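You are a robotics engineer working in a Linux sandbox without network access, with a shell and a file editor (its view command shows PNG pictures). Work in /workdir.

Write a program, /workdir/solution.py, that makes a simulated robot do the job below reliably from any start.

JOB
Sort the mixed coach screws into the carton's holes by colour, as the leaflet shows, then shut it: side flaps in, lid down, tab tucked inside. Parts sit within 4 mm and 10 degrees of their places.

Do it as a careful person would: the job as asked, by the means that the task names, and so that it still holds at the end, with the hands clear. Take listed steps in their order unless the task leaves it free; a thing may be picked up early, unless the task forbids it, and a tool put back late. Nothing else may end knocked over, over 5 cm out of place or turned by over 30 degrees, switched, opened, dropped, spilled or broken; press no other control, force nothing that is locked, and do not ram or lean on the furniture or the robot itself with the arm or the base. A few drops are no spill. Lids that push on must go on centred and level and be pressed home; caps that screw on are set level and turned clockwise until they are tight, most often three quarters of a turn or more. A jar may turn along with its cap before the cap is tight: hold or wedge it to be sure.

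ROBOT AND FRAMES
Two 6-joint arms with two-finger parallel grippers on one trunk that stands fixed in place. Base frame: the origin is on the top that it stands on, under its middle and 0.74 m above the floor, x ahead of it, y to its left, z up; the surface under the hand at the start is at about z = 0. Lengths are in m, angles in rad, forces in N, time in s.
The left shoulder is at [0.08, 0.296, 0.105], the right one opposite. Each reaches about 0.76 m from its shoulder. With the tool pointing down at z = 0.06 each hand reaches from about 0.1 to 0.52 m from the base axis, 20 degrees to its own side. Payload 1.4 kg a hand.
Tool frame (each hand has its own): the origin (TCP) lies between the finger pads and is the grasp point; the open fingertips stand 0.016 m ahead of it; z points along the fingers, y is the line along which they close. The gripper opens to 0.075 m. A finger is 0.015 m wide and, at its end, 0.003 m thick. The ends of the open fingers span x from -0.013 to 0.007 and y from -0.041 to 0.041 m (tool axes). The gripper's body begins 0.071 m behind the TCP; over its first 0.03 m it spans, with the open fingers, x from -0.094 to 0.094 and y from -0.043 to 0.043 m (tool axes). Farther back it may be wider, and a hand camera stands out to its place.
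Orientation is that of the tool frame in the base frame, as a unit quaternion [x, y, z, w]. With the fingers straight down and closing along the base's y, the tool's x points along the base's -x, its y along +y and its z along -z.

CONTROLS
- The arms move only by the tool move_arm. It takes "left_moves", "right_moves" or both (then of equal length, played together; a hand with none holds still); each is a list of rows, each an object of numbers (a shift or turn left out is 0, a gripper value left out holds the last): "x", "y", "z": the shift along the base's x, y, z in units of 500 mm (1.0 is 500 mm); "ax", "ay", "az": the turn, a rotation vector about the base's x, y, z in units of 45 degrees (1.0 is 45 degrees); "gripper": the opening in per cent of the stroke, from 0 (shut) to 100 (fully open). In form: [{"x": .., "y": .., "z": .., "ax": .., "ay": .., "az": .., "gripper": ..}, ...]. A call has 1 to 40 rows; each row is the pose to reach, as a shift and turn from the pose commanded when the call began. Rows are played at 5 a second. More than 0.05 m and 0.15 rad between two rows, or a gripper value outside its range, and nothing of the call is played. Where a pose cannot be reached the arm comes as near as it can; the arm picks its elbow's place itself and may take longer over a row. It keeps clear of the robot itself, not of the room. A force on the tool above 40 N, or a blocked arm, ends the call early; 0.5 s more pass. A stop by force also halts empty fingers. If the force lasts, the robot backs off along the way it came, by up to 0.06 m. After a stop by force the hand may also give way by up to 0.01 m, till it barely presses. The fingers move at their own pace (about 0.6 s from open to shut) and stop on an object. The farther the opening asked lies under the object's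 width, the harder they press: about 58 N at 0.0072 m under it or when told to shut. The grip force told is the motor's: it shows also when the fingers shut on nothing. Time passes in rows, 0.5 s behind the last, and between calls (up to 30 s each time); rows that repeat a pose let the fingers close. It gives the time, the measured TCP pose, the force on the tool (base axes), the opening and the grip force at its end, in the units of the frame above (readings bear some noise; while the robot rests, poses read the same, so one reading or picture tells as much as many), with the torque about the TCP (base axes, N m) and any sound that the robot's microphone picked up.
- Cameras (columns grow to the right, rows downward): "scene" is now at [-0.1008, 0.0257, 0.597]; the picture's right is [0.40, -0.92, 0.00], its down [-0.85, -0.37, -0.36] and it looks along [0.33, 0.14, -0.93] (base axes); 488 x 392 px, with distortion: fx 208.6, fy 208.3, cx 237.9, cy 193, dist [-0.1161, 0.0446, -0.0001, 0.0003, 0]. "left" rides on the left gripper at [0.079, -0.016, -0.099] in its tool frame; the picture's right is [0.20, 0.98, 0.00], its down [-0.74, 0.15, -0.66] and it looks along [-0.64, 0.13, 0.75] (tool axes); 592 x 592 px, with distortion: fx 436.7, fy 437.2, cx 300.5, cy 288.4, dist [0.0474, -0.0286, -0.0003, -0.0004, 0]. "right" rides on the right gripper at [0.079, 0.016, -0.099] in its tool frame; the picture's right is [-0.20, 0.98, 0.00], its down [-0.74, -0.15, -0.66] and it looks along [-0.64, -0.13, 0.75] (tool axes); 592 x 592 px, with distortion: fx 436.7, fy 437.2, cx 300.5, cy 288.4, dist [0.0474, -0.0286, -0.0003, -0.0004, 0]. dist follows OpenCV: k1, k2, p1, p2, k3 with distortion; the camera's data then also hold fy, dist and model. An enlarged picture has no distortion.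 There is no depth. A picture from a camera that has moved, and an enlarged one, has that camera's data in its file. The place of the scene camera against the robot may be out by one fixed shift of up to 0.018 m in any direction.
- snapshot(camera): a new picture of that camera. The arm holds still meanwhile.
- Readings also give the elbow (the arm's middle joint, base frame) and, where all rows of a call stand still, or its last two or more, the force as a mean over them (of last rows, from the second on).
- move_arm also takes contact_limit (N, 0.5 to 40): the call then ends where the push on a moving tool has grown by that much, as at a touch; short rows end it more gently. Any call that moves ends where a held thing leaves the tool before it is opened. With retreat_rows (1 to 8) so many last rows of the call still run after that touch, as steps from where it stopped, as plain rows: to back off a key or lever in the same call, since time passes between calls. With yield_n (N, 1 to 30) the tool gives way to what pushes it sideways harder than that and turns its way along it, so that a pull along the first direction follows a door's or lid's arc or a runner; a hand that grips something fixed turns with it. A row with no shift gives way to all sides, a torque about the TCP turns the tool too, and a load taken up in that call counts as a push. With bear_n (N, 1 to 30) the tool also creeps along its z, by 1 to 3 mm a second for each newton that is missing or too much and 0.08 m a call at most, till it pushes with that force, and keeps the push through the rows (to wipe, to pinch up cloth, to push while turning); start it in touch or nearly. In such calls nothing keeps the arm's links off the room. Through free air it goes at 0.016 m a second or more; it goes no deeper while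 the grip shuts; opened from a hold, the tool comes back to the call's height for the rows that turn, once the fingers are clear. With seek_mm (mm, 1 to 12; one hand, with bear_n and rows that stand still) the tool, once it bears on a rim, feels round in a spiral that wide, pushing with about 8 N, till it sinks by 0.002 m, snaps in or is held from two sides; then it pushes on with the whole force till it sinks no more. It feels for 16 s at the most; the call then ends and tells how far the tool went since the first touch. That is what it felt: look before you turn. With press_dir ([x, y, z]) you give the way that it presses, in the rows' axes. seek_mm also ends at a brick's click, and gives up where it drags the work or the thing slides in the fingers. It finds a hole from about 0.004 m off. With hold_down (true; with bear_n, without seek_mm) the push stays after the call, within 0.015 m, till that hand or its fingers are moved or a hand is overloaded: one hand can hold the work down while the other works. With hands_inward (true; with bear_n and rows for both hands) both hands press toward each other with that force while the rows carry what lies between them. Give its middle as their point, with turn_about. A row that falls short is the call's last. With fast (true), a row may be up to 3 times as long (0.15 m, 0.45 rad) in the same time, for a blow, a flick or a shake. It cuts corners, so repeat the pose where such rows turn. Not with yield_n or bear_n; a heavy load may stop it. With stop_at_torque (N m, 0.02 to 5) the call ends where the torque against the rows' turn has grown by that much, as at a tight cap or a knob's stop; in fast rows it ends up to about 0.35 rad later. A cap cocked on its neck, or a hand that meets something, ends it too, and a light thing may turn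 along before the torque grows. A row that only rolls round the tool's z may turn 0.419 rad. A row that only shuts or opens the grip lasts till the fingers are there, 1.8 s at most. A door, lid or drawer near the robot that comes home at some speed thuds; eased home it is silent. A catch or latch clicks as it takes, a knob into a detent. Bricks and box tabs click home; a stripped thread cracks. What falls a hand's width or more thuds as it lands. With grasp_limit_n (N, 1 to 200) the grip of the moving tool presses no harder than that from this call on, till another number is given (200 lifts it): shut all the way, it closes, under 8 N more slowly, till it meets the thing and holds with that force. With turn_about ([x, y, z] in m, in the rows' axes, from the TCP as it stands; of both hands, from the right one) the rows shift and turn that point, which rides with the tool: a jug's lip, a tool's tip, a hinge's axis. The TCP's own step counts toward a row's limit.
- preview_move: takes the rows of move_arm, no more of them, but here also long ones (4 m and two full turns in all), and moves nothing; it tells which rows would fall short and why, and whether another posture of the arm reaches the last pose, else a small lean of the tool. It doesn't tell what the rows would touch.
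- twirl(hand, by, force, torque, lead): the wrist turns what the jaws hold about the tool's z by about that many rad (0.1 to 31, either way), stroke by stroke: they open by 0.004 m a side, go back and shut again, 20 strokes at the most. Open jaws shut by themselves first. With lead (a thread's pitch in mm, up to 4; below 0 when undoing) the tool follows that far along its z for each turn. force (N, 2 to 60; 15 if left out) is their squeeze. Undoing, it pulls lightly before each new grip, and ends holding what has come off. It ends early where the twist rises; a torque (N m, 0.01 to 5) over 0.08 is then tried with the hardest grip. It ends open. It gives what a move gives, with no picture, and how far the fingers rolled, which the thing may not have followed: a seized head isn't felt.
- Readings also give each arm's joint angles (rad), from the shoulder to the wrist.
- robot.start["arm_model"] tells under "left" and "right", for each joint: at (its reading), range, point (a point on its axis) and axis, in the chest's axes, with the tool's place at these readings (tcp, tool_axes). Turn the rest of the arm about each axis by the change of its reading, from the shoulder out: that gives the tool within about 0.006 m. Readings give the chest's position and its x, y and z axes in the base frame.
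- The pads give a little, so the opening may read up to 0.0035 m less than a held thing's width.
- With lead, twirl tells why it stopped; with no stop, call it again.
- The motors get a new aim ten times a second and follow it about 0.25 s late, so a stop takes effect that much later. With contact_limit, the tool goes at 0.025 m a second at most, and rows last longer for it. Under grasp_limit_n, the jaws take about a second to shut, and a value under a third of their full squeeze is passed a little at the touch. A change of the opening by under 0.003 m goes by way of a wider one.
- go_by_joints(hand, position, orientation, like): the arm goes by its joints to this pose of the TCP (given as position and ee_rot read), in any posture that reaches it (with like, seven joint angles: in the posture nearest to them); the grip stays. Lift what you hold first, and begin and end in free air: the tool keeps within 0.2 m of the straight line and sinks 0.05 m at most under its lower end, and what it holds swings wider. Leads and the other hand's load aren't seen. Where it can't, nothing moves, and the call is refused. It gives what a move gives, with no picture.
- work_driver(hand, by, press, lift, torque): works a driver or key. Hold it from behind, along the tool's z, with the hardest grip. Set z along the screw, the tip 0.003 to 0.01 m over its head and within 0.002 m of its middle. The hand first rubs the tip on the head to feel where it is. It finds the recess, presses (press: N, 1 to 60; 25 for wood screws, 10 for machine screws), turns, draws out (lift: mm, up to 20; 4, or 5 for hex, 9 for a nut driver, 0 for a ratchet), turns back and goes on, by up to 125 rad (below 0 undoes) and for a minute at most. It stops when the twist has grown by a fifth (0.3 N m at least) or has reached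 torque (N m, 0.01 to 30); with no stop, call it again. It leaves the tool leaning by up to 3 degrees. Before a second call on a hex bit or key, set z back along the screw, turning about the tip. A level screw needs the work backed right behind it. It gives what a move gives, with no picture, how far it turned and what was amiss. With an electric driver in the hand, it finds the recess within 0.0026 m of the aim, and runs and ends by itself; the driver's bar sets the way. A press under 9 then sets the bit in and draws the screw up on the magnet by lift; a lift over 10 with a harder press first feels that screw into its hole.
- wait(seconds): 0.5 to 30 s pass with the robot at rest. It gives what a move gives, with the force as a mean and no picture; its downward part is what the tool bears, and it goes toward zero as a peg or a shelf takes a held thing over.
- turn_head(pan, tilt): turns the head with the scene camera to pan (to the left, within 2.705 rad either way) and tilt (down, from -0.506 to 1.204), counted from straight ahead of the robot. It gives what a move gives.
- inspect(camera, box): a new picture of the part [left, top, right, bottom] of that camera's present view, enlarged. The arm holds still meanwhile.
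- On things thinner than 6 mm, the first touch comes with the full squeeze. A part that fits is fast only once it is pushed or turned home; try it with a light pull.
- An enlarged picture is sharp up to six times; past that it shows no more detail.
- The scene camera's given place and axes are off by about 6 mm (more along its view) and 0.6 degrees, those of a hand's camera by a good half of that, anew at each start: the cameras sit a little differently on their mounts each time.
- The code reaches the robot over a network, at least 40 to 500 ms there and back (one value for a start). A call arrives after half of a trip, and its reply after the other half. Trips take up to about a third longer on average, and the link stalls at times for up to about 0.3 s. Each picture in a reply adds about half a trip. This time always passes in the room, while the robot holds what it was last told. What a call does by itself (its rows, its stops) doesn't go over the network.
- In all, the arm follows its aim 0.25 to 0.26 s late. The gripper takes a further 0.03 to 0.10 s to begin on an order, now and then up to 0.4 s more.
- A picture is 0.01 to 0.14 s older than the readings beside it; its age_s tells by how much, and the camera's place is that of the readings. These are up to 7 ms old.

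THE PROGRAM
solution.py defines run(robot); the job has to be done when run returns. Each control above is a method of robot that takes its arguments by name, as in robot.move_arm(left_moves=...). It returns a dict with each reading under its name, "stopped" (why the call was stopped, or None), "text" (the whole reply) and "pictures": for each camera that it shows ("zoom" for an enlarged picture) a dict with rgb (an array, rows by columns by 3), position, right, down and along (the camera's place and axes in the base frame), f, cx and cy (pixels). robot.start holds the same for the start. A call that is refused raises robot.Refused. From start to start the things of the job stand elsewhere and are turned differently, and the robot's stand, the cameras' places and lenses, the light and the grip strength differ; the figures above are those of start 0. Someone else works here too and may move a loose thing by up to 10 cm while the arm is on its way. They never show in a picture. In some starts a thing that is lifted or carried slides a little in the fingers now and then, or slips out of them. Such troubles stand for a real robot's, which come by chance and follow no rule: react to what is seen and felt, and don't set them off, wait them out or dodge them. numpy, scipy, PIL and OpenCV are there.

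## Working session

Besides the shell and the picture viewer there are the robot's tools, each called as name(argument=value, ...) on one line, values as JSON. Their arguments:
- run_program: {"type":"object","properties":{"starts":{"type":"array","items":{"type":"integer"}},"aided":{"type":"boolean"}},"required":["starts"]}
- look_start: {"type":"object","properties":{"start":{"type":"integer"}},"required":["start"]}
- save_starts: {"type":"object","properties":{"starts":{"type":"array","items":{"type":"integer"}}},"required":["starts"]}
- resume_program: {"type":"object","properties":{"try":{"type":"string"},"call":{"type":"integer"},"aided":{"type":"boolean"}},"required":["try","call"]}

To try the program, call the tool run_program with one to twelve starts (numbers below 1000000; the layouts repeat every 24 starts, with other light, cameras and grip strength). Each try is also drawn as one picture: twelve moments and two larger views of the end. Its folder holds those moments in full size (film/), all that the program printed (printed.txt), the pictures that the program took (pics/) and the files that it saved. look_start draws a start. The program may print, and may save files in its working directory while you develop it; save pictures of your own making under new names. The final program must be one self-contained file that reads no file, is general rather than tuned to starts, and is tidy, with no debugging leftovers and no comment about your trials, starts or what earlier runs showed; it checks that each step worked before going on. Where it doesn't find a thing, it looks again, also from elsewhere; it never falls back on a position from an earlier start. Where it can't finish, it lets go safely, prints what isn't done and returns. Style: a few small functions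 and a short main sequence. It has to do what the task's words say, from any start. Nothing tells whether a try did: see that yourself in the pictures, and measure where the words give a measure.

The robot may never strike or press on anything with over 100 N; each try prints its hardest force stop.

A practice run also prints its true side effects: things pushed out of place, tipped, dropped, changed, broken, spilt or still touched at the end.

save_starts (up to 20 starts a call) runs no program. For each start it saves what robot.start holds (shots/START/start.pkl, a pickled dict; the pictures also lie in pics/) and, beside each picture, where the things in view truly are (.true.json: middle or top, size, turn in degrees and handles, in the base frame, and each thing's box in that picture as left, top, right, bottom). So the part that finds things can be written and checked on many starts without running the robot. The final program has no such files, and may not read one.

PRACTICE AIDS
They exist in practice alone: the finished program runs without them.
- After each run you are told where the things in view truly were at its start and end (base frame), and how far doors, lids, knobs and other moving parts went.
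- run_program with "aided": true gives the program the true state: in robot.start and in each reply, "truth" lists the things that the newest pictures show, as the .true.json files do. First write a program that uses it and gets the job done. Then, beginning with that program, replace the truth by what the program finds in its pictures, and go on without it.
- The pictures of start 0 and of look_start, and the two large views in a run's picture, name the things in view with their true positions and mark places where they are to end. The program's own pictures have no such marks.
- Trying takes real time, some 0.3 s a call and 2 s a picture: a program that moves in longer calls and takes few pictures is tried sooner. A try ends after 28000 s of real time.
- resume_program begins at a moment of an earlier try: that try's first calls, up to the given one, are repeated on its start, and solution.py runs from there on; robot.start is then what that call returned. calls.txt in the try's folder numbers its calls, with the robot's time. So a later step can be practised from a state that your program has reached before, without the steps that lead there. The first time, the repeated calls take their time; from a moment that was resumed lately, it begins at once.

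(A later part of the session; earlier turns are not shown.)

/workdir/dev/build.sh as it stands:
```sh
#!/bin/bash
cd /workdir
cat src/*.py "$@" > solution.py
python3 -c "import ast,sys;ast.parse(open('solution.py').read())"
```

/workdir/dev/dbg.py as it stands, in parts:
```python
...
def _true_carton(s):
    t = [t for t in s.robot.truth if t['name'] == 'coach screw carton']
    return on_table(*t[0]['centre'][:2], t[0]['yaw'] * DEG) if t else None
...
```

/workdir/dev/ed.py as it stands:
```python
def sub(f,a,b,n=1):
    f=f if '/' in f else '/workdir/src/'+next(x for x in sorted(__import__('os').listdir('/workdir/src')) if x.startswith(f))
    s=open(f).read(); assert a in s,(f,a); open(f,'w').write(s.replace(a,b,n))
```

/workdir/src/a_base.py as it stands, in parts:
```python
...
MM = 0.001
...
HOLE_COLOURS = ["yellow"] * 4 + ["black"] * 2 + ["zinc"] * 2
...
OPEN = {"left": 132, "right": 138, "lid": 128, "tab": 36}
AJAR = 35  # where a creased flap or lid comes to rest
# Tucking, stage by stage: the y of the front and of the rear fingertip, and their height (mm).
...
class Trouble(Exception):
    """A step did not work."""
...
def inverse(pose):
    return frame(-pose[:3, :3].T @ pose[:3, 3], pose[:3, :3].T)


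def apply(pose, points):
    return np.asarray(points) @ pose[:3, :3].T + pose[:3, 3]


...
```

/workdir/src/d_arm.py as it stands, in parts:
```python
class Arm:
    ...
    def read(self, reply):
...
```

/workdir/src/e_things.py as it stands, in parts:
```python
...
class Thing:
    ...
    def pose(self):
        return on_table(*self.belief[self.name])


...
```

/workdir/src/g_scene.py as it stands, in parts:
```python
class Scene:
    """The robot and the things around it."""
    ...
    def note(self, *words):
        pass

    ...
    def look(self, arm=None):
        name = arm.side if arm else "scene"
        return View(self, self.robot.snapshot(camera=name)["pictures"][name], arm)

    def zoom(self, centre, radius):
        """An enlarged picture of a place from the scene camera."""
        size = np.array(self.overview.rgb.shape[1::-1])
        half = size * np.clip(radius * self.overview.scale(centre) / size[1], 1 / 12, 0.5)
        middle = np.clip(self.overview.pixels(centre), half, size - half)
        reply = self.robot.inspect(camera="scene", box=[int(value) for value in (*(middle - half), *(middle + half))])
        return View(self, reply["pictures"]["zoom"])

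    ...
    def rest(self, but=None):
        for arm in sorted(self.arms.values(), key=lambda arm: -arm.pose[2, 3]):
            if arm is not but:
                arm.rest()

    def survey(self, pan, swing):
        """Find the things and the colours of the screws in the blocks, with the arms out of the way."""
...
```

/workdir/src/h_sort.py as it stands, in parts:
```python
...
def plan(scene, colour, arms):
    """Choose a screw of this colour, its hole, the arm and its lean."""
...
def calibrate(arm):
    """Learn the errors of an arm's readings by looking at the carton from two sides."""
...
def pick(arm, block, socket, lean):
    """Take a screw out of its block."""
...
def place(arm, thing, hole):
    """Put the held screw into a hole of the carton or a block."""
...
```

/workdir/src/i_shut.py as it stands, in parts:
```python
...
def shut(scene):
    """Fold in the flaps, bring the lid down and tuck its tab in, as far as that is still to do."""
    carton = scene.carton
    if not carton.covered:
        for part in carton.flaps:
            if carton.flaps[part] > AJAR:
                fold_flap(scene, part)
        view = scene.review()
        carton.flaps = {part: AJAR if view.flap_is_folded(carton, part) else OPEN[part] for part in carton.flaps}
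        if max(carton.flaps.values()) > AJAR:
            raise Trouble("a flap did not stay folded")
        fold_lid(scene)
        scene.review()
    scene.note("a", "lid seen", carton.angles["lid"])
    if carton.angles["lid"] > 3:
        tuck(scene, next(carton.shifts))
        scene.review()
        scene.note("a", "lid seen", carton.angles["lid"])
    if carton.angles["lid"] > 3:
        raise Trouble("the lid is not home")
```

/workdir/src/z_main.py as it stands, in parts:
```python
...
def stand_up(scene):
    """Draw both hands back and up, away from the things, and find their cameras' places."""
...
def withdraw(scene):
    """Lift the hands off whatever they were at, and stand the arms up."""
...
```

run_program(starts=[43,44,45,46,47,48,50,51,53,54,55,56], aided=true)

```text
start 43: the program ran to its end; ended at 534 s after 255 calls; force stops 0; side effects: none; picture: runs/039_start43/film.png
truly, at the start (base frame, m): coach screw carton middle [0.188, 0.031, 0.028], turned -70.0 degrees; yellow coach screw middle [0.155, 0.246, 0.029], turned -75.0 degrees; yellow coach screw middle [0.266, -0.176, 0.029], turned -69.0 degrees; black coach screw middle [0.167, 0.198, 0.029], turned -75.0 degrees; leaflet middle [0.399, 0.333, 0.133], turned -81.0 degrees; screw block middle [0.185, 0.229, 0.014], turned -75.0 degrees; screw block middle [0.28, -0.144, 0.014], turned -69.0 degrees; coach screw carton tab middle [0.278, 0.064, 0.132], turned to 36.0 degrees (shut 5.0, open 100.0); left coach screw carton flap middle [0.158, 0.112, 0.069], turned to 132.0 degrees (shut 0.0, open 200.0); coach screw carton lid middle [0.255, 0.056, 0.092], turned to 128.0 degrees (shut 0.0, open 200.0); right coach screw carton flap middle [0.217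, -0.051, 0.068], turned to 138.0 degrees (shut 0.0, open 200.0)
truly, at the end (base frame, m): coach screw carton middle [0.196, 0.036, 0.028], turned -66.0 degrees; yellow coach screw middle [0.171, 0.044, 0.027], turned -7.0 degrees; yellow coach screw middle [0.208, 0.06, 0.027], turned -5.0 degrees; black coach screw middle [0.221, 0.028, 0.027], turned -127.0 degrees; black coach screw middle [0.185, 0.013, 0.027], turned -6.0 degrees; zinc coach screw middle [0.236, -0.002, 0.027], turned -122.0 degrees; zinc coach screw middle [0.199, -0.019, 0.027], turned -3.0 degrees; leaflet middle [0.399, 0.333, 0.133], turned -81.0 degrees; screw block middle [0.279, -0.144, 0.014], turned -69.0 degrees; screw block middle [0.185, 0.229, 0.014], turned -75.0 degrees
truly, parts that move: coach screw carton tab turns from 5 (shut) to 100 (open) degrees: 36 at the start, -15 to 36 on the way, 5.8 at the end; left coach screw carton flap turns from 0 (shut) to 200 (open) degrees: 132 at the start, -0 to 132.1 on the way, 1.5 at the end; coach screw carton lid turns from 0 (shut) to 200 (open) degrees: 128 at the start, -0 to 129.5 on the way, 0 at the end; right coach screw carton flap turns from 0 (shut) to 200 (open) degrees: 138 at the start, -0 to 138.1 on the way, 1.5 at the end
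The screws are sorted and the carton is shut.

start 44: the program ran to its end; ended at 517 s after 261 calls; force stops 0; side effects: none; picture: runs/039_start44/film.png
truly, at the start (base frame, m): coach screw carton middle [0.12, 0.091, 0.028], turned -98.0 degrees; yellow coach screw middle [0.195, 0.283, 0.029], turned -100.0 degrees; yellow coach screw middle [0.236, 0.225, 0.029], turned -100.0 degrees; yellow coach screw middle [0.202, -0.141, 0.029], turned -62.0 degrees; yellow coach screw middle [0.223, -0.074, 0.029], turned -62.0 degrees; black coach screw middle [0.186, 0.234, 0.029], turned -100.0 degrees; black coach screw middle [0.247, -0.118, 0.029], turned -62.0 degrees; zinc coach screw middle [0.244, 0.274, 0.029], turned -100.0 degrees; zinc coach screw middle [0.179, -0.097, 0.029], turned -62.0 degrees; leaflet middle [0.416, 0.341, 0.133], turned -92.0 degrees; screw block middle [0.215, 0.254, 0.014], turned -100.0 degrees; left coach screw carton flap middle [0.132, 0.176, 0.069], turned to 132.0 degrees (shut 0.0, open 200.0); coach screw carton tab middle [0.215, 0.077, 0.132], turned to 36.0 degrees (shut 5.0, open 100.0); coach screw carton lid middle [0.191, 0.08, 0.092], turned to 128.0 degrees (shut 0.0, open 200.0); screw block middle [0.213, -0.107, 0.014], turned -62.0 degrees; right coach screw carton flap middle [0.107, 0.004, 0.068], turned to 138.0 degrees (shut 0.0, open 200.0)
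truly, at the end (base frame, m): coach screw carton middle [0.123, 0.091, 0.028], turned -98.0 degrees; yellow coach screw middle [0.15, 0.139, 0.027], turned -157.0 degrees; yellow coach screw middle [0.111, 0.144, 0.027], turned 143.0 degrees; yellow coach screw middle [0.145, 0.105, 0.027], turned 23.0 degrees; yellow coach screw middle [0.105, 0.11, 0.027], turned 22.0 degrees; black coach screw middle [0.141, 0.071, 0.027], turned -97.0 degrees; black coach screw middle [0.101, 0.077, 0.027], turned 21.0 degrees; zinc coach screw middle [0.137, 0.037, 0.027], turned 142.0 degrees; zinc coach screw middle [0.097, 0.043, 0.027], turned 21.0 degrees; leaflet middle [0.416, 0.341, 0.133], turned -92.0 degrees; screw block middle [0.215, 0.254, 0.014], turned -100.0 degrees; left coach screw carton flap middle [0.131, 0.149, 0.057], turned to 1.5 degrees (shut 0.0, open 200.0); screw block middle [0.212, -0.108, 0.014], turned -62.0 degrees
truly, parts that move: left coach screw carton flap turns from 0 (shut) to 200 (open) degrees: 132 at the start, -0 to 132.1 on the way, 1.5 at the end; coach screw carton tab turns from 5 (shut) to 100 (open) degrees: 36 at the start, -2.5 to 36 on the way, 5.8 at the end; coach screw carton lid turns from 0 (shut) to 200 (open) degrees: 128 at the start, -0 to 130.5 on the way, 0 at the end; right coach screw carton flap turns from 0 (shut) to 200 (open) degrees: 138 at the start, -0 to 138.1 on the way, 1.5 at the end
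The screws are sorted and the carton is shut.

start 45: the program ran to its end; ended at 506 s after 257 calls; force stops 0; side effects: none; picture: runs/039_start45/film.png
truly, at the start (base frame, m): coach screw carton middle [0.131, 0.071, 0.028], turned -77.0 degrees; yellow coach screw middle [0.23, 0.363, 0.029], turned -119.0 degrees; yellow coach screw middle [0.249, 0.295, 0.029], turned -119.0 degrees; yellow coach screw middle [0.211, -0.147, 0.029], turned -104.0 degrees; yellow coach screw middle [0.272, -0.11, 0.029], turned -104.0 degrees; black coach screw middle [0.206, 0.319, 0.029], turned -119.0 degrees; black coach screw middle [0.26, -0.159, 0.029], turned -104.0 degrees; zinc coach screw middle [0.274, 0.339, 0.029], turned -119.0 degrees; zinc coach screw middle [0.223, -0.098, 0.029], turned -104.0 degrees; screw block middle [0.24, 0.329, 0.014], turned -119.0 degrees; leaflet middle [0.437, 0.332, 0.133], turned -92.0 degrees; coach screw carton tab middle [0.225, 0.092, 0.132], turned to 36.0 degrees (shut 5.0, open 100.0); coach screw carton lid middle [0.201, 0.087, 0.092], turned to 128.0 degrees (shut 0.0, open 200.0); left coach screw carton flap middle [0.112, 0.155, 0.069], turned to 132.0 degrees (shut 0.0, open 200.0); screw block middle [0.242, -0.129, 0.014], turned -104.0 degrees; right coach screw carton flap middle [0.15, -0.014, 0.068], turned to 138.0 degrees (shut 0.0, open 200.0)
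truly, at the end (base frame, m): coach screw carton middle [0.137, 0.074, 0.028], turned -76.0 degrees; yellow coach screw middle [0.144, 0.129, 0.027], turned -136.0 degrees; yellow coach screw middle [0.105, 0.119, 0.027], turned -135.0 degrees; yellow coach screw middle [0.114, 0.085, 0.027], turned 43.0 degrees; yellow coach screw middle [0.153, 0.095, 0.027], turned -17.0 degrees; black coach screw middle [0.122, 0.053, 0.027], turned 42.0 degrees; black coach screw middle [0.161, 0.062, 0.027], turned -16.0 degrees; zinc coach screw middle [0.169, 0.029, 0.027], turned -137.0 degrees; zinc coach screw middle [0.13, 0.02, 0.027], turned -18.0 degrees; leaflet middle [0.437, 0.332, 0.133], turned -92.0 degrees; screw block middle [0.239, 0.329, 0.014], turned -119.0 degrees; screw block middle [0.241, -0.129, 0.014], turned -104.0 degrees; left coach screw carton flap middle [0.123, 0.13, 0.057], turned to 1.5 degrees (shut 0.0, open 200.0)
truly, parts that move: coach screw carton tab turns from 5 (shut) to 100 (open) degrees: 36 at the start, -8.7 to 36 on the way, 5.8 at the end; coach screw carton lid turns from 0 (shut) to 200 (open) degrees: 128 at the start, -0 to 129.8 on the way, 0 at the end; left coach screw carton flap turns from 0 (shut) to 200 (open) degrees: 132 at the start, -0 to 132.1 on the way, 1.5 at the end; right coach screw carton flap turns from 0 (shut) to 200 (open) degrees: 138 at the start, -0 to 138.1 on the way, 1.5 at the end
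The screws are sorted and the carton is shut.

start 46: the program ran to its end; ended at 595 s after 250 calls; force stops 0; side effects: none; picture: runs/039_start46/film.png
truly, at the start (base frame, m): coach screw carton middle [0.148, 0.111, 0.028], turned -98.0 degrees; yellow coach screw middle [0.24, 0.35, 0.029], turned -120.0 degrees; yellow coach screw middle [0.258, 0.282, 0.029], turned -120.0 degrees; yellow coach screw middle [0.176, -0.221, 0.029], turned -84.0 degrees; yellow coach screw middle [0.22, -0.166, 0.029], turned -84.0 degrees; black coach screw middle [0.215, 0.307, 0.029], turned -120.0 degrees; black coach screw middle [0.226, -0.216, 0.029], turned -84.0 degrees; zinc coach screw middle [0.283, 0.325, 0.029], turned -120.0 degrees; zinc coach screw middle [0.171, -0.171, 0.029], turned -84.0 degrees; screw block middle [0.249, 0.316, 0.014], turned -120.0 degrees; leaflet middle [0.441, 0.342, 0.133], turned -90.0 degrees; left coach screw carton flap middle [0.161, 0.196, 0.069], turned to 132.0 degrees (shut 0.0, open 200.0); coach screw carton tab middle [0.244, 0.097, 0.132], turned to 36.0 degrees (shut 5.0, open 100.0); coach screw carton lid middle [0.22, 0.1, 0.092], turned to 128.0 degrees (shut 0.0, open 200.0); screw block middle [0.198, -0.194, 0.014], turned -84.0 degrees; right coach screw carton flap middle [0.136, 0.024, 0.068], turned to 138.0 degrees (shut 0.0, open 200.0)
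truly, at the end (base frame, m): coach screw carton middle [0.153, 0.114, 0.028], turned -98.0 degrees; yellow coach screw middle [0.18, 0.162, 0.027], turned -98.0 degrees; yellow coach screw middle [0.14, 0.167, 0.027], turned -97.0 degrees; yellow coach screw middle [0.135, 0.134, 0.027], turned -38.0 degrees; yellow coach screw middle [0.175, 0.128, 0.027], turned -37.0 degrees; black coach screw middle [0.13, 0.1, 0.027], turned 142.0 degrees; black coach screw middle [0.171, 0.094, 0.027], turned -38.0 degrees; zinc coach screw middle [0.166, 0.06, 0.027], turned -158.0 degrees; zinc coach screw middle [0.126, 0.066, 0.027], turned 22.0 degrees; leaflet middle [0.441, 0.342, 0.133], turned -90.0 degrees; screw block middle [0.249, 0.316, 0.014], turned -121.0 degrees; screw block middle [0.198, -0.194, 0.014], turned -84.0 degrees; left coach screw carton flap middle [0.161, 0.172, 0.057], turned to 1.5 degrees (shut 0.0, open 200.0); coach screw carton lid middle [0.155, 0.114, 0.059], turned to 0.0 degrees (shut 0.0, open 200.0)
truly, parts that move: left coach screw carton flap turns from 0 (shut) to 200 (open) degrees: 132 at the start, -0 to 132.1 on the way, 1.5 at the end; coach screw carton tab turns from 5 (shut) to 100 (open) degrees: 36 at the start, -12 to 36 on the way, 5.8 at the end; coach screw carton lid turns from 0 (shut) to 200 (open) degrees: 128 at the start, -0 to 130 on the way, 0 at the end; right coach screw carton flap turns from 0 (shut) to 200 (open) degrees: 138 at the start, -0 to 138.1 on the way, 1.5 at the end
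The screws are sorted and the carton is shut.

start 47: the program ran to its end; ended at 521 s after 262 calls; force stops 0; side effects: none; picture: runs/039_start47/film.png
truly, at the start (base frame, m): coach screw carton middle [0.184, 0.106, 0.028], turned -104.0 degrees; yellow coach screw middle [0.222, 0.411, 0.029], turned -77.0 degrees; yellow coach screw middle [0.153, -0.191, 0.029], turned -56.0 degrees; yellow coach screw middle [0.167, -0.122, 0.029], turned -56.0 degrees; black coach screw middle [0.195, -0.164, 0.029], turned -56.0 degrees; zinc coach screw middle [0.211, 0.46, 0.029], turned -77.0 degrees; zinc coach screw middle [0.126, -0.15, 0.029], turned -56.0 degrees; screw block middle [0.192, 0.43, 0.014], turned -77.0 degrees; leaflet middle [0.4, 0.383, 0.133], turned -82.0 degrees; screw block middle [0.16, -0.157, 0.014], turned -56.0 degrees; left coach screw carton flap middle [0.204, 0.189, 0.069], turned to 132.0 degrees (shut 0.0, open 200.0); coach screw carton tab middle [0.277, 0.083, 0.132], turned to 36.0 degrees (shut 5.0, open 100.0); right coach screw carton flap middle [0.163, 0.021, 0.068], turned to 138.0 degrees (shut 0.0, open 200.0); coach screw carton lid middle [0.254, 0.088, 0.092], turned to 128.0 degrees (shut 0.0, open 200.0)
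truly, at the end (base frame, m): coach screw carton middle [0.188, 0.107, 0.028], turned -103.0 degrees; yellow coach screw middle [0.219, 0.152, 0.027], turned -102.0 degrees; yellow coach screw middle [0.18, 0.161, 0.027], turned -103.0 degrees; yellow coach screw middle [0.172, 0.127, 0.027], turned -41.0 degrees; yellow coach screw middle [0.211, 0.119, 0.027], turned -43.0 degrees; black coach screw middle [0.204, 0.086, 0.027], turned 137.0 degrees; black coach screw middle [0.164, 0.094, 0.027], turned 17.0 degrees; zinc coach screw middle [0.197, 0.053, 0.027], turned -163.0 degrees; zinc coach screw middle [0.157, 0.062, 0.027], turned -45.0 degrees; leaflet middle [0.4, 0.383, 0.133], turned -82.0 degrees; screw block middle [0.192, 0.43, 0.014], turned -77.0 degrees; left coach screw carton flap middle [0.201, 0.164, 0.057], turned to 1.5 degrees (shut 0.0, open 200.0); screw block middle [0.16, -0.157, 0.014], turned -56.0 degrees; coach screw carton lid middle [0.19, 0.106, 0.059], turned to 0.0 degrees (shut 0.0, open 200.0)
truly, parts that move: left coach screw carton flap turns from 0 (shut) to 200 (open) degrees: 132 at the start, -0 to 132.1 on the way, 1.5 at the end; coach screw carton tab turns from 5 (shut) to 100 (open) degrees: 36 at the start, -11.8 to 36 on the way, 5.8 at the end; right coach screw carton flap turns from 0 (shut) to 200 (open) degrees: 138 at the start, -0 to 138.1 on the way, 1.5 at the end; coach screw carton lid turns from 0 (shut) to 200 (open) degrees: 128 at the start, -0 to 129.1 on the way, 0 at the end
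The screws are sorted and the carton is shut.

start 48: the program ran to its end; ended at 529 s after 291 calls; force stops 0; side effects: none; picture: runs/039_start48/film.png
truly, at the start (base frame, m): coach screw carton middle [0.175, 0.14, 0.028], turned -73.0 degrees; yellow coach screw middle [0.23, 0.384, 0.029], turned -66.0 degrees; yellow coach screw middle [0.174, -0.063, 0.029], turned -79.0 degrees; yellow coach screw middle [0.214, -0.004, 0.029], turned -79.0 degrees; black coach screw middle [0.184, 0.363, 0.029], turned -66.0 degrees; black coach screw middle [0.223, -0.054, 0.029], turned -79.0 degrees; zinc coach screw middle [0.165, -0.014, 0.029], turned -79.0 degrees; coach screw carton tab middle [0.267, 0.168, 0.132], turned to 36.0 degrees (shut 5.0, open 100.0); coach screw carton lid middle [0.244, 0.161, 0.092], turned to 128.0 degrees (shut 0.0, open 200.0); left coach screw carton flap middle [0.15, 0.222, 0.069], turned to 132.0 degrees (shut 0.0, open 200.0); screw block middle [0.197, 0.396, 0.014], turned -66.0 degrees; right coach screw carton flap middle [0.2, 0.056, 0.068], turned to 138.0 degrees (shut 0.0, open 200.0); leaflet middle [0.419, 0.425, 0.133], turned -99.0 degrees; screw block middle [0.194, -0.034, 0.014], turned -79.0 degrees
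truly, at the end (base frame, m): coach screw carton middle [0.188, 0.145, 0.028], turned -69.0 degrees; yellow coach screw middle [0.164, 0.154, 0.027], turned -9.0 degrees; yellow coach screw middle [0.201, 0.168, 0.027], turned -9.0 degrees; black coach screw middle [0.176, 0.121, 0.027], turned 171.0 degrees; black coach screw middle [0.214, 0.137, 0.027], turned -9.0 degrees; zinc coach screw middle [0.225, 0.104, 0.027], turned -131.0 degrees; zinc coach screw middle [0.189, 0.09, 0.027], turned -8.0 degrees; leaflet middle [0.419, 0.425, 0.133], turned -99.0 degrees; screw block middle [0.196, 0.396, 0.014], turned -66.0 degrees; left coach screw carton flap middle [0.167, 0.199, 0.057], turned to 1.5 degrees (shut 0.0, open 200.0); coach screw carton lid middle [0.19, 0.146, 0.059], turned to 0.0 degrees (shut 0.0, open 200.0); coach screw carton tab middle [0.15, 0.13, 0.052], turned to 5.8 degrees (shut 5.0, open 100.0); right coach screw carton flap middle [0.21, 0.091, 0.057], turned to 1.5 degrees (shut 0.0, open 200.0)
truly, parts that move: coach screw carton tab turns from 5 (shut) to 100 (open) degrees: 36 at the start, -15 to 36 on the way, 5.8 at the end; coach screw carton lid turns from 0 (shut) to 200 (open) degrees: 128 at the start, -0 to 129.5 on the way, 0 at the end; left coach screw carton flap turns from 0 (shut) to 200 (open) degrees: 132 at the start, -0 to 132.1 on the way, 1.5 at the end; right coach screw carton flap turns from 0 (shut) to 200 (open) degrees: 138 at the start, -0 to 138.1 on the way, 1.5 at the end
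Looking things over again: the lid is not home.
The screws are sorted and the carton is shut.

start 50: the program ran to its end; ended at 467 s after 261 calls; force stops 0; side effects: none; picture: runs/039_start50/film.png
truly, at the start (base frame, m): coach screw carton middle [0.178, 0.186, 0.028], turned -80.0 degrees; yellow coach screw middle [0.242, -0.133, 0.029], turned -53.0 degrees; yellow coach screw middle [0.252, -0.063, 0.029], turned -53.0 degrees; black coach screw middle [0.177, 0.345, 0.029], turned -116.0 degrees; black coach screw middle [0.282, -0.103, 0.029], turned -53.0 degrees; zinc coach screw middle [0.244, 0.368, 0.029], turned -116.0 degrees; coach screw carton tab middle [0.273, 0.203, 0.132], turned to 36.0 degrees (shut 5.0, open 100.0); coach screw carton lid middle [0.249, 0.199, 0.092], turned to 128.0 degrees (shut 0.0, open 200.0); leaflet middle [0.429, 0.338, 0.133], turned -86.0 degrees; left coach screw carton flap middle [0.163, 0.271, 0.069], turned to 132.0 degrees (shut 0.0, open 200.0); screw block middle [0.211, 0.357, 0.014], turned -116.0 degrees; right coach screw carton flap middle [0.194, 0.1, 0.068], turned to 138.0 degrees (shut 0.0, open 200.0); screw block middle [0.247, -0.098, 0.014], turned -53.0 degrees
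truly, at the end (base frame, m): coach screw carton middle [0.18, 0.188, 0.028], turned -80.0 degrees; yellow coach screw middle [0.158, 0.202, 0.027], turned -20.0 degrees; yellow coach screw middle [0.197, 0.208, 0.027], turned -20.0 degrees; black coach screw middle [0.164, 0.168, 0.027], turned -79.0 degrees; black coach screw middle [0.203, 0.174, 0.027], turned -20.0 degrees; zinc coach screw middle [0.209, 0.142, 0.027], turned -140.0 degrees; zinc coach screw middle [0.17, 0.134, 0.027], turned -20.0 degrees; leaflet middle [0.429, 0.338, 0.133], turned -86.0 degrees; left coach screw carton flap middle [0.169, 0.245, 0.057], turned to 1.5 degrees (shut 0.0, open 200.0); screw block middle [0.21, 0.356, 0.014], turned -116.0 degrees; coach screw carton lid middle [0.182, 0.188, 0.059], turned to 0.0 degrees (shut 0.0, open 200.0); coach screw carton tab middle [0.139, 0.181, 0.052], turned to 5.8 degrees (shut 5.0, open 100.0); screw block middle [0.247, -0.098, 0.014], turned -54.0 degrees; right coach screw carton flap middle [0.19, 0.131, 0.057], turned to 1.5 degrees (shut 0.0, open 200.0)
truly, parts that move: coach screw carton tab turns from 5 (shut) to 100 (open) degrees: 36 at the start, -4.7 to 36 on the way, 5.8 at the end; coach screw carton lid turns from 0 (shut) to 200 (open) degrees: 128 at the start, -0 to 129.7 on the way, 0 at the end; left coach screw carton flap turns from 0 (shut) to 200 (open) degrees: 132 at the start, -0 to 132.1 on the way, 1.5 at the end; right coach screw carton flap turns from 0 (shut) to 200 (open) degrees: 138 at the start, -0 to 138.1 on the way, 1.5 at the end
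The screws are sorted and the carton is shut.

start 51: the program ran to its end; ended at 537 s after 261 calls; force stops 0; side effects: none; picture: runs/039_start51/film.png
truly, at the start (base frame, m): coach screw carton middle [0.19, 0.147, 0.028], turned -85.0 degrees; yellow coach screw middle [0.275, 0.292, 0.029], turned -80.0 degrees; yellow coach screw middle [0.135, -0.086, 0.029], turned -74.0 degrees; yellow coach screw middle [0.169, -0.024, 0.029], turned -74.0 degrees; black coach screw middle [0.183, -0.072, 0.029], turned -74.0 degrees; zinc coach screw middle [0.267, 0.341, 0.029], turned -80.0 degrees; zinc coach screw middle [0.121, -0.038, 0.029], turned -74.0 degrees; screw block middle [0.246, 0.312, 0.014], turned -80.0 degrees; leaflet middle [0.424, 0.346, 0.133], turned -91.0 degrees; coach screw carton tab middle [0.286, 0.155, 0.132], turned to 36.0 degrees (shut 5.0, open 100.0); left coach screw carton flap middle [0.183, 0.233, 0.069], turned to 132.0 degrees (shut 0.0, open 200.0); coach screw carton lid middle [0.262, 0.153, 0.092], turned to 128.0 degrees (shut 0.0, open 200.0); right coach screw carton flap middle [0.197, 0.06, 0.068], turned to 138.0 degrees (shut 0.0, open 200.0); screw block middle [0.152, -0.055, 0.014], turned -74.0 degrees
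truly, at the end (base frame, m): coach screw carton middle [0.194, 0.148, 0.028], turned -84.0 degrees; yellow coach screw middle [0.212, 0.167, 0.027], turned -25.0 degrees; yellow coach screw middle [0.172, 0.163, 0.027], turned -25.0 degrees; black coach screw middle [0.176, 0.129, 0.027], turned -145.0 degrees; black coach screw middle [0.215, 0.133, 0.027], turned -25.0 degrees; zinc coach screw middle [0.179, 0.095, 0.027], turned -84.0 degrees; zinc coach screw middle [0.219, 0.099, 0.027], turned -25.0 degrees; leaflet middle [0.424, 0.346, 0.133], turned -91.0 degrees; screw block middle [0.245, 0.312, 0.014], turned -80.0 degrees; left coach screw carton flap middle [0.188, 0.206, 0.057], turned to 1.5 degrees (shut 0.0, open 200.0); coach screw carton lid middle [0.196, 0.148, 0.059], turned to 0.0 degrees (shut 0.0, open 200.0); coach screw carton tab middle [0.153, 0.144, 0.052], turned to 5.8 degrees (shut 5.0, open 100.0); right coach screw carton flap middle [0.2, 0.09, 0.057], turned to 1.5 degrees (shut 0.0, open 200.0)
truly, parts that move: coach screw carton tab turns from 5 (shut) to 100 (open) degrees: 36 at the start, 0.3 to 36 on the way, 5.8 at the end; left coach screw carton flap turns from 0 (shut) to 200 (open) degrees: 132 at the start, -0 to 132.1 on the way, 1.5 at the end; coach screw carton lid turns from 0 (shut) to 200 (open) degrees: 128 at the start, -0 to 129.4 on the way, 0 at the end; right coach screw carton flap turns from 0 (shut) to 200 (open) degrees: 138 at the start, -0 to 138.1 on the way, 1.5 at the end
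The screws are sorted and the carton is shut.

start 53: the program ran to its end; ended at 495 s after 268 calls; force stops 0; side effects: none; picture: runs/039_start53/film.png
truly, at the start (base frame, m): coach screw carton middle [0.215, 0.052, 0.028], turned -90.0 degrees; yellow coach screw middle [0.186, 0.249, 0.029], turned -104.0 degrees; yellow coach screw middle [0.223, 0.189, 0.029], turned -104.0 degrees; yellow coach screw middle [0.246, -0.164, 0.029], turned -63.0 degrees; yellow coach screw middle [0.267, -0.096, 0.029], turned -63.0 degrees; black coach screw middle [0.175, 0.2, 0.029], turned -104.0 degrees; black coach screw middle [0.29, -0.141, 0.029], turned -63.0 degrees; zinc coach screw middle [0.235, 0.237, 0.029], turned -104.0 degrees; zinc coach screw middle [0.223, -0.12, 0.029], turned -63.0 degrees; leaflet middle [0.435, 0.271, 0.133], turned -94.0 degrees; screw block middle [0.205, 0.219, 0.014], turned -104.0 degrees; left coach screw carton flap middle [0.216, 0.138, 0.069], turned to 132.0 degrees (shut 0.0, open 200.0); screw block middle [0.257, -0.13, 0.014], turned -63.0 degrees; coach screw carton tab middle [0.311, 0.051, 0.132], turned to 36.0 degrees (shut 5.0, open 100.0); coach screw carton lid middle [0.287, 0.051, 0.092], turned to 128.0 degrees (shut 0.0, open 200.0); right coach screw carton flap middle [0.214, -0.036, 0.068], turned to 138.0 degrees (shut 0.0, open 200.0)
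truly, at the end (base frame, m): coach screw carton middle [0.229, 0.05, 0.028], turned -86.0 degrees; yellow coach screw middle [0.205, 0.099, 0.027], turned -86.0 degrees; yellow coach screw middle [0.245, 0.102, 0.027], turned -144.0 degrees; yellow coach screw middle [0.248, 0.068, 0.027], turned -27.0 degrees; yellow coach screw middle [0.207, 0.066, 0.027], turned -27.0 degrees; black coach screw middle [0.21, 0.031, 0.027], turned -147.0 degrees; black coach screw middle [0.25, 0.034, 0.027], turned -26.0 degrees; zinc coach screw middle [0.212, -0.003, 0.027], turned -86.0 degrees; zinc coach screw middle [0.251, 0.001, 0.027], turned -27.0 degrees; leaflet middle [0.435, 0.271, 0.133], turned -94.0 degrees; screw block middle [0.256, -0.13, 0.014], turned -63.0 degrees; screw block middle [0.204, 0.219, 0.014], turned -103.0 degrees; left coach screw carton flap middle [0.225, 0.108, 0.057], turned to 2.1 degrees (shut 0.0, open 200.0); right coach screw carton flap middle [0.233, -0.008, 0.057], turned to 2.1 degrees (shut 0.0, open 200.0)
truly, parts that move: left coach screw carton flap turns from 0 (shut) to 200 (open) degrees: 132 at the start, -0 to 132.1 on the way, 2.1 at the end; coach screw carton tab turns from 5 (shut) to 100 (open) degrees: 36 at the start, -15 to 36 on the way, 4.5 at the end; coach screw carton lid turns from 0 (shut) to 200 (open) degrees: 128 at the start, 1.5 to 129.2 on the way, 1.5 at the end; right coach screw carton flap turns from 0 (shut) to 200 (open) degrees: 138 at the start, -0 to 138.1 on the way, 2.1 at the end
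The screws are sorted and the carton is shut.

start 54: the program ran to its end; ended at 505 s after 250 calls; force stops 0; side effects: none; picture: runs/039_start54/film.png
truly, at the start (base frame, m): coach screw carton middle [0.205, 0.175, 0.028], turned -119.0 degrees; yellow coach screw middle [0.227, 0.411, 0.029], turned -120.0 degrees; yellow coach screw middle [0.245, 0.343, 0.029], turned -120.0 degrees; yellow coach screw middle [0.117, -0.045, 0.029], turned -112.0 degrees; yellow coach screw middle [0.182, -0.017, 0.029], turned -112.0 degrees; black coach screw middle [0.163, -0.064, 0.029], turned -112.0 degrees; zinc coach screw middle [0.27, 0.386, 0.029], turned -120.0 degrees; zinc coach screw middle [0.135, 0.001, 0.029], turned -112.0 degrees; left coach screw carton flap middle [0.246, 0.251, 0.069], turned to 132.0 degrees (shut 0.0, open 200.0); screw block middle [0.236, 0.377, 0.014], turned -120.0 degrees; coach screw carton lid middle [0.268, 0.14, 0.092], turned to 128.0 degrees (shut 0.0, open 200.0); coach screw carton tab middle [0.289, 0.129, 0.132], turned to 36.0 degrees (shut 5.0, open 100.0); leaflet middle [0.431, 0.458, 0.133], turned -90.0 degrees; right coach screw carton flap middle [0.162, 0.099, 0.068], turned to 138.0 degrees (shut 0.0, open 200.0); screw block middle [0.149, -0.031, 0.014], turned -112.0 degrees
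truly, at the end (base frame, m): coach screw carton middle [0.207, 0.176, 0.028], turned -119.0 degrees; yellow coach screw middle [0.214, 0.23, 0.027], turned -58.0 degrees; yellow coach screw middle [0.25, 0.211, 0.027], turned -58.0 degrees; yellow coach screw middle [0.233, 0.181, 0.027], turned 121.0 degrees; yellow coach screw middle [0.198, 0.201, 0.027], turned -178.0 degrees; black coach screw middle [0.182, 0.171, 0.027], turned -179.0 degrees; black coach screw middle [0.217, 0.151, 0.027], turned -178.0 degrees; zinc coach screw middle [0.2, 0.121, 0.027], turned -119.0 degrees; zinc coach screw middle [0.165, 0.141, 0.027], turned -179.0 degrees; leaflet middle [0.431, 0.458, 0.133], turned -90.0 degrees; left coach screw carton flap middle [0.235, 0.227, 0.057], turned to 1.5 degrees (shut 0.0, open 200.0); screw block middle [0.235, 0.377, 0.014], turned -120.0 degrees; coach screw carton lid middle [0.209, 0.175, 0.059], turned to 0.0 degrees (shut 0.0, open 200.0); coach screw carton tab middle [0.171, 0.195, 0.052], turned to 5.8 degrees (shut 5.0, open 100.0); right coach screw carton flap middle [0.179, 0.124, 0.057], turned to 1.5 degrees (shut 0.0, open 200.0)
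truly, parts that move: left coach screw carton flap turns from 0 (shut) to 200 (open) degrees: 132 at the start, -0 to 132.1 on the way, 1.5 at the end; coach screw carton lid turns from 0 (shut) to 200 (open) degrees: 128 at the start, -0 to 129.8 on the way, 0 at the end; coach screw carton tab turns from 5 (shut) to 100 (open) degrees: 36 at the start, -0.5 to 36 on the way, 5.8 at the end; right coach screw carton flap turns from 0 (shut) to 200 (open) degrees: 138 at the start, -0 to 138.1 on the way, 1.5 at the end
The screws are sorted and the carton is shut.

start 55: the program ran to its end; ended at 462 s after 257 calls; force stops 0; side effects: none; picture: runs/039_start55/film.png
truly, at the start (base frame, m): coach screw carton middle [0.213, 0.132, 0.028], turned -84.0 degrees; yellow coach screw middle [0.228, 0.312, 0.029], turned -85.0 degrees; yellow coach screw middle [0.171, -0.152, 0.029], turned -118.0 degrees; yellow coach screw middle [0.238, -0.131, 0.029], turned -118.0 degrees; black coach screw middle [0.178, 0.308, 0.029], turned -85.0 degrees; black coach screw middle [0.215, -0.175, 0.029], turned -118.0 degrees; zinc coach screw middle [0.224, 0.362, 0.029], turned -85.0 degrees; zinc coach screw middle [0.194, -0.108, 0.029], turned -118.0 degrees; leaflet middle [0.413, 0.343, 0.133], turned -90.0 degrees; left coach screw carton flap middle [0.204, 0.217, 0.069], turned to 132.0 degrees (shut 0.0, open 200.0); coach screw carton tab middle [0.309, 0.141, 0.132], turned to 36.0 degrees (shut 5.0, open 100.0); screw block middle [0.201, 0.335, 0.014], turned -85.0 degrees; coach screw carton lid middle [0.284, 0.139, 0.092], turned to 128.0 degrees (shut 0.0, open 200.0); screw block middle [0.204, -0.142, 0.014], turned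 -118.0 degrees; right coach screw carton flap middle [0.221, 0.045, 0.068], turned to 138.0 degrees (shut 0.0, open 200.0)
truly, at the end (base frame, m): coach screw carton middle [0.221, 0.133, 0.028], turned -83.0 degrees; yellow coach screw middle [0.2, 0.148, 0.027], turned -23.0 degrees; yellow coach screw middle [0.24, 0.153, 0.027], turned -23.0 degrees; black coach screw middle [0.204, 0.114, 0.027], turned -83.0 degrees; black coach screw middle [0.244, 0.119, 0.027], turned -23.0 degrees; zinc coach screw middle [0.248, 0.085, 0.027], turned 157.0 degrees; zinc coach screw middle [0.209, 0.08, 0.027], turned -23.0 degrees; leaflet middle [0.413, 0.343, 0.133], turned -90.0 degrees; screw block middle [0.2, 0.335, 0.014], turned -85.0 degrees; left coach screw carton flap middle [0.214, 0.191, 0.057], turned to 1.5 degrees (shut 0.0, open 200.0); screw block middle [0.204, -0.142, 0.014], turned -118.0 degrees; coach screw carton lid middle [0.223, 0.134, 0.059], turned to 0.0 degrees (shut 0.0, open 200.0); coach screw carton tab middle [0.181, 0.128, 0.052], turned to 5.8 degrees (shut 5.0, open 100.0); right coach screw carton flap middle [0.229, 0.075, 0.057], turned to 1.5 degrees (shut 0.0, open 200.0)
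truly, parts that move: left coach screw carton flap turns from 0 (shut) to 200 (open) degrees: 132 at the start, -0 to 132.1 on the way, 1.5 at the end; coach screw carton tab turns from 5 (shut) to 100 (open) degrees: 36 at the start, -15 to 36 on the way, 5.8 at the end; coach screw carton lid turns from 0 (shut) to 200 (open) degrees: 128 at the start, -0 to 129.2 on the way, 0 at the end; right coach screw carton flap turns from 0 (shut) to 200 (open) degrees: 138 at the start, -0 to 138.1 on the way, 1.5 at the end
The screws are sorted and the carton is shut.

start 56: the program ran to its end; ended at 490 s after 260 calls; force stops 0; side effects: none; picture: runs/039_start56/film.png
truly, at the start (base frame, m): coach screw carton middle [0.146, 0.111, 0.028], turned -96.0 degrees; yellow coach screw middle [0.217, 0.345, 0.029], turned -123.0 degrees; yellow coach screw middle [0.231, 0.276, 0.029], turned -123.0 degrees; yellow coach screw middle [0.149, -0.074, 0.029], turned -121.0 degrees; yellow coach screw middle [0.218, -0.058, 0.029], turned -121.0 degrees; black coach screw middle [0.19, 0.303, 0.029], turned -123.0 degrees; black coach screw middle [0.192, -0.1, 0.029], turned -121.0 degrees; zinc coach screw middle [0.259, 0.317, 0.029], turned -123.0 degrees; zinc coach screw middle [0.175, -0.032, 0.029], turned -121.0 degrees; screw block middle [0.224, 0.31, 0.014], turned -123.0 degrees; leaflet middle [0.434, 0.383, 0.133], turned -90.0 degrees; left coach screw carton flap middle [0.154, 0.197, 0.069], turned to 132.0 degrees (shut 0.0, open 200.0); coach screw carton tab middle [0.242, 0.101, 0.132], turned to 36.0 degrees (shut 5.0, open 100.0); coach screw carton lid middle [0.217, 0.104, 0.092], turned to 128.0 degrees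 (shut 0.0, open 200.0); right coach screw carton flap middle [0.137, 0.024, 0.068], turned to 138.0 degrees (shut 0.0, open 200.0); screw block middle [0.184, -0.066, 0.014], turned -121.0 degrees
truly, at the end (base frame, m): coach screw carton middle [0.151, 0.109, 0.028], turned -94.0 degrees; yellow coach screw middle [0.174, 0.159, 0.027], turned -94.0 degrees; yellow coach screw middle [0.134, 0.161, 0.027], turned 86.0 degrees; yellow coach screw middle [0.173, 0.125, 0.027], turned 146.0 degrees; yellow coach screw middle [0.132, 0.128, 0.027], turned 27.0 degrees; black coach screw middle [0.13, 0.093, 0.027], turned 146.0 degrees; black coach screw middle [0.17, 0.091, 0.027], turned -34.0 degrees; zinc coach screw middle [0.168, 0.057, 0.027], turned -155.0 degrees; zinc coach screw middle [0.128, 0.06, 0.027], turned -154.0 degrees; leaflet middle [0.434, 0.383, 0.133], turned -90.0 degrees; screw block middle [0.224, 0.31, 0.014], turned -123.0 degrees; left coach screw carton flap middle [0.155, 0.168, 0.057], turned to 1.5 degrees (shut 0.0, open 200.0); coach screw carton lid middle [0.153, 0.109, 0.059], turned to 0.0 degrees (shut 0.0, open 200.0)
truly, parts that move: left coach screw carton flap turns from 0 (shut) to 200 (open) degrees: 132 at the start, -0 to 132.1 on the way, 1.5 at the end; coach screw carton tab turns from 5 (shut) to 100 (open) degrees: 36 at the start, -12.5 to 36 on the way, 5.8 at the end; coach screw carton lid turns from 0 (shut) to 200 (open) degrees: 128 at the start, -0 to 129.7 on the way, 0 at the end; right coach screw carton flap turns from 0 (shut) to 200 (open) degrees: 138 at the start, -0 to 138.1 on the way, 1.5 at the end
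The screws are sorted and the carton is shut.
```

```bash
cd /workdir
python3 - <<'E'
exec(open('/workdir/dev/ed.py').read())
sub('i','["lid"] > 3:','["lid"] > HOME:',2)
sub('a','AJAR = 35  # where a creased flap or lid comes to rest','AJAR, HOME = 35, 2.2  # where a creased flap or lid comes to rest, and the most that a shut lid stands open')
E
cat > dev/drop.py <<'E'


# ======== practice hook: let go of the screw after so many rows of its carry
DROP = {'rows': None}
_play = Scene.play
def _play_drop(s, paths, gap=None, **options):
    arm = next(iter(paths)); path = paths[arm]
    if DROP['rows'] is None or arm.held is None: return _play(s, paths, gap, **options)
    if DROP['rows'] >= min(len(path), 36): DROP['rows'] -= min(len(path), 36); return _play(s, paths, gap, **options)
    k, DROP['rows'] = DROP['rows'], None
    rows = arm.rows([arm.joints] + path[:k + 3], None)
    for r in rows[k:]: r['gripper'] = 30.0
    arm.held = None; s.note('DROP at', arm.chain.pose(path[k], arm.errors)[:3, 3] / MM)
    arm.read(s.robot.move_arm(**{arm.side + '_moves': rows}))
    raise Trouble('let go for practice')
Scene.play = _play_drop
def lying(s):
    C = inverse(_true_carton(s)) if _true_carton(s) is not None else np.eye(4)
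    return ['%s%s tilt %s' % (t['name'][0], (apply(C, t['centre']) / MM).round().astype(int), t.get('tilt')) for t in s.robot.truth
            if t['name'].endswith('coach screw') and (t.get('tilt', 0) > 10 or t['centre'][2] > .032)]
E
cat > dev/x5.py <<'E'
def _run(rec):
    s = Scene(rec); stand_up(s); s.survey(0.3, 0); rng = np.random.default_rng(int(abs(rec.start['left_ft_force'][0]) * 1000 + rec.start['left_position'][0] * 1e5))
    def shots(tag):
        s.rest(); s.overview = s.look()
        for th in (s.carton, *s.blocks): s.zoom(apply(th.pose, (0, 0, th.level)), 160 * MM)
        s.note(tag, *lying(s))
    for arm in reversed(s.arms.values()): s.rest(but=arm); calibrate(arm)
    shots('REF')
    for n, colour in enumerate(HOLE_COLOURS):
        try:
            choice = plan(s, colour, [arm])
            if not choice[0]: choice = plan(s, colour, s.arms.values())
            _, score, arm, lean, block, socket, hole = choice
            s.rest(but=arm); drop = rng.random() < 0.6
            if drop and n and not last: shots('REF')
            last = drop; DROP['rows'] = None
            pick(arm, block, socket, lean)
            DROP['rows'] = int(rng.integers(0, 24)) if drop else None
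            place(arm, s.carton, hole); last = False
        except Trouble as e:
            s.note('TROUBLE', e); arm.held = None; withdraw(s); arm.shunned = []; shots('AFTER ' + colour); last = True
E
dev/build.sh dev/dbg.py dev/drop.py dev/x5.py; python3 - <<'E'
import pickle
s,log=pickle.load(open('/workdir/runs/038_start52/log.pkl','rb'))
print([t for t in log[58][2]['truth'] if 'yellow' in t['name']][:2]); print(s['arm_model']['left']['range'])
E
```

```text
[{'name': 'yellow coach screw', 'centre': [0.224, 0.222, 0.047], 'size': [0.013, 0.015, 0.046], 'yaw': -44.0, 'tilt': 29, 'foot_top_z': [0.023, 0.072]}, {'name': 'yellow coach screw', 'centre': [0.2, 0.188, 0.027], 'size': [0.013, 0.015, 0.046], 'yaw': -87.0, 'tilt': 0, 'foot_top_z': [0.004, 0.05]}]
[[-2.58309, 3.01942], [-1.53589, 2.05949], [0.0, 0.0], [0.03491, 3.05433], [-1.53589, 1.53589], [0.03491, 3.10669], [-2.05949, 2.05949]]
```

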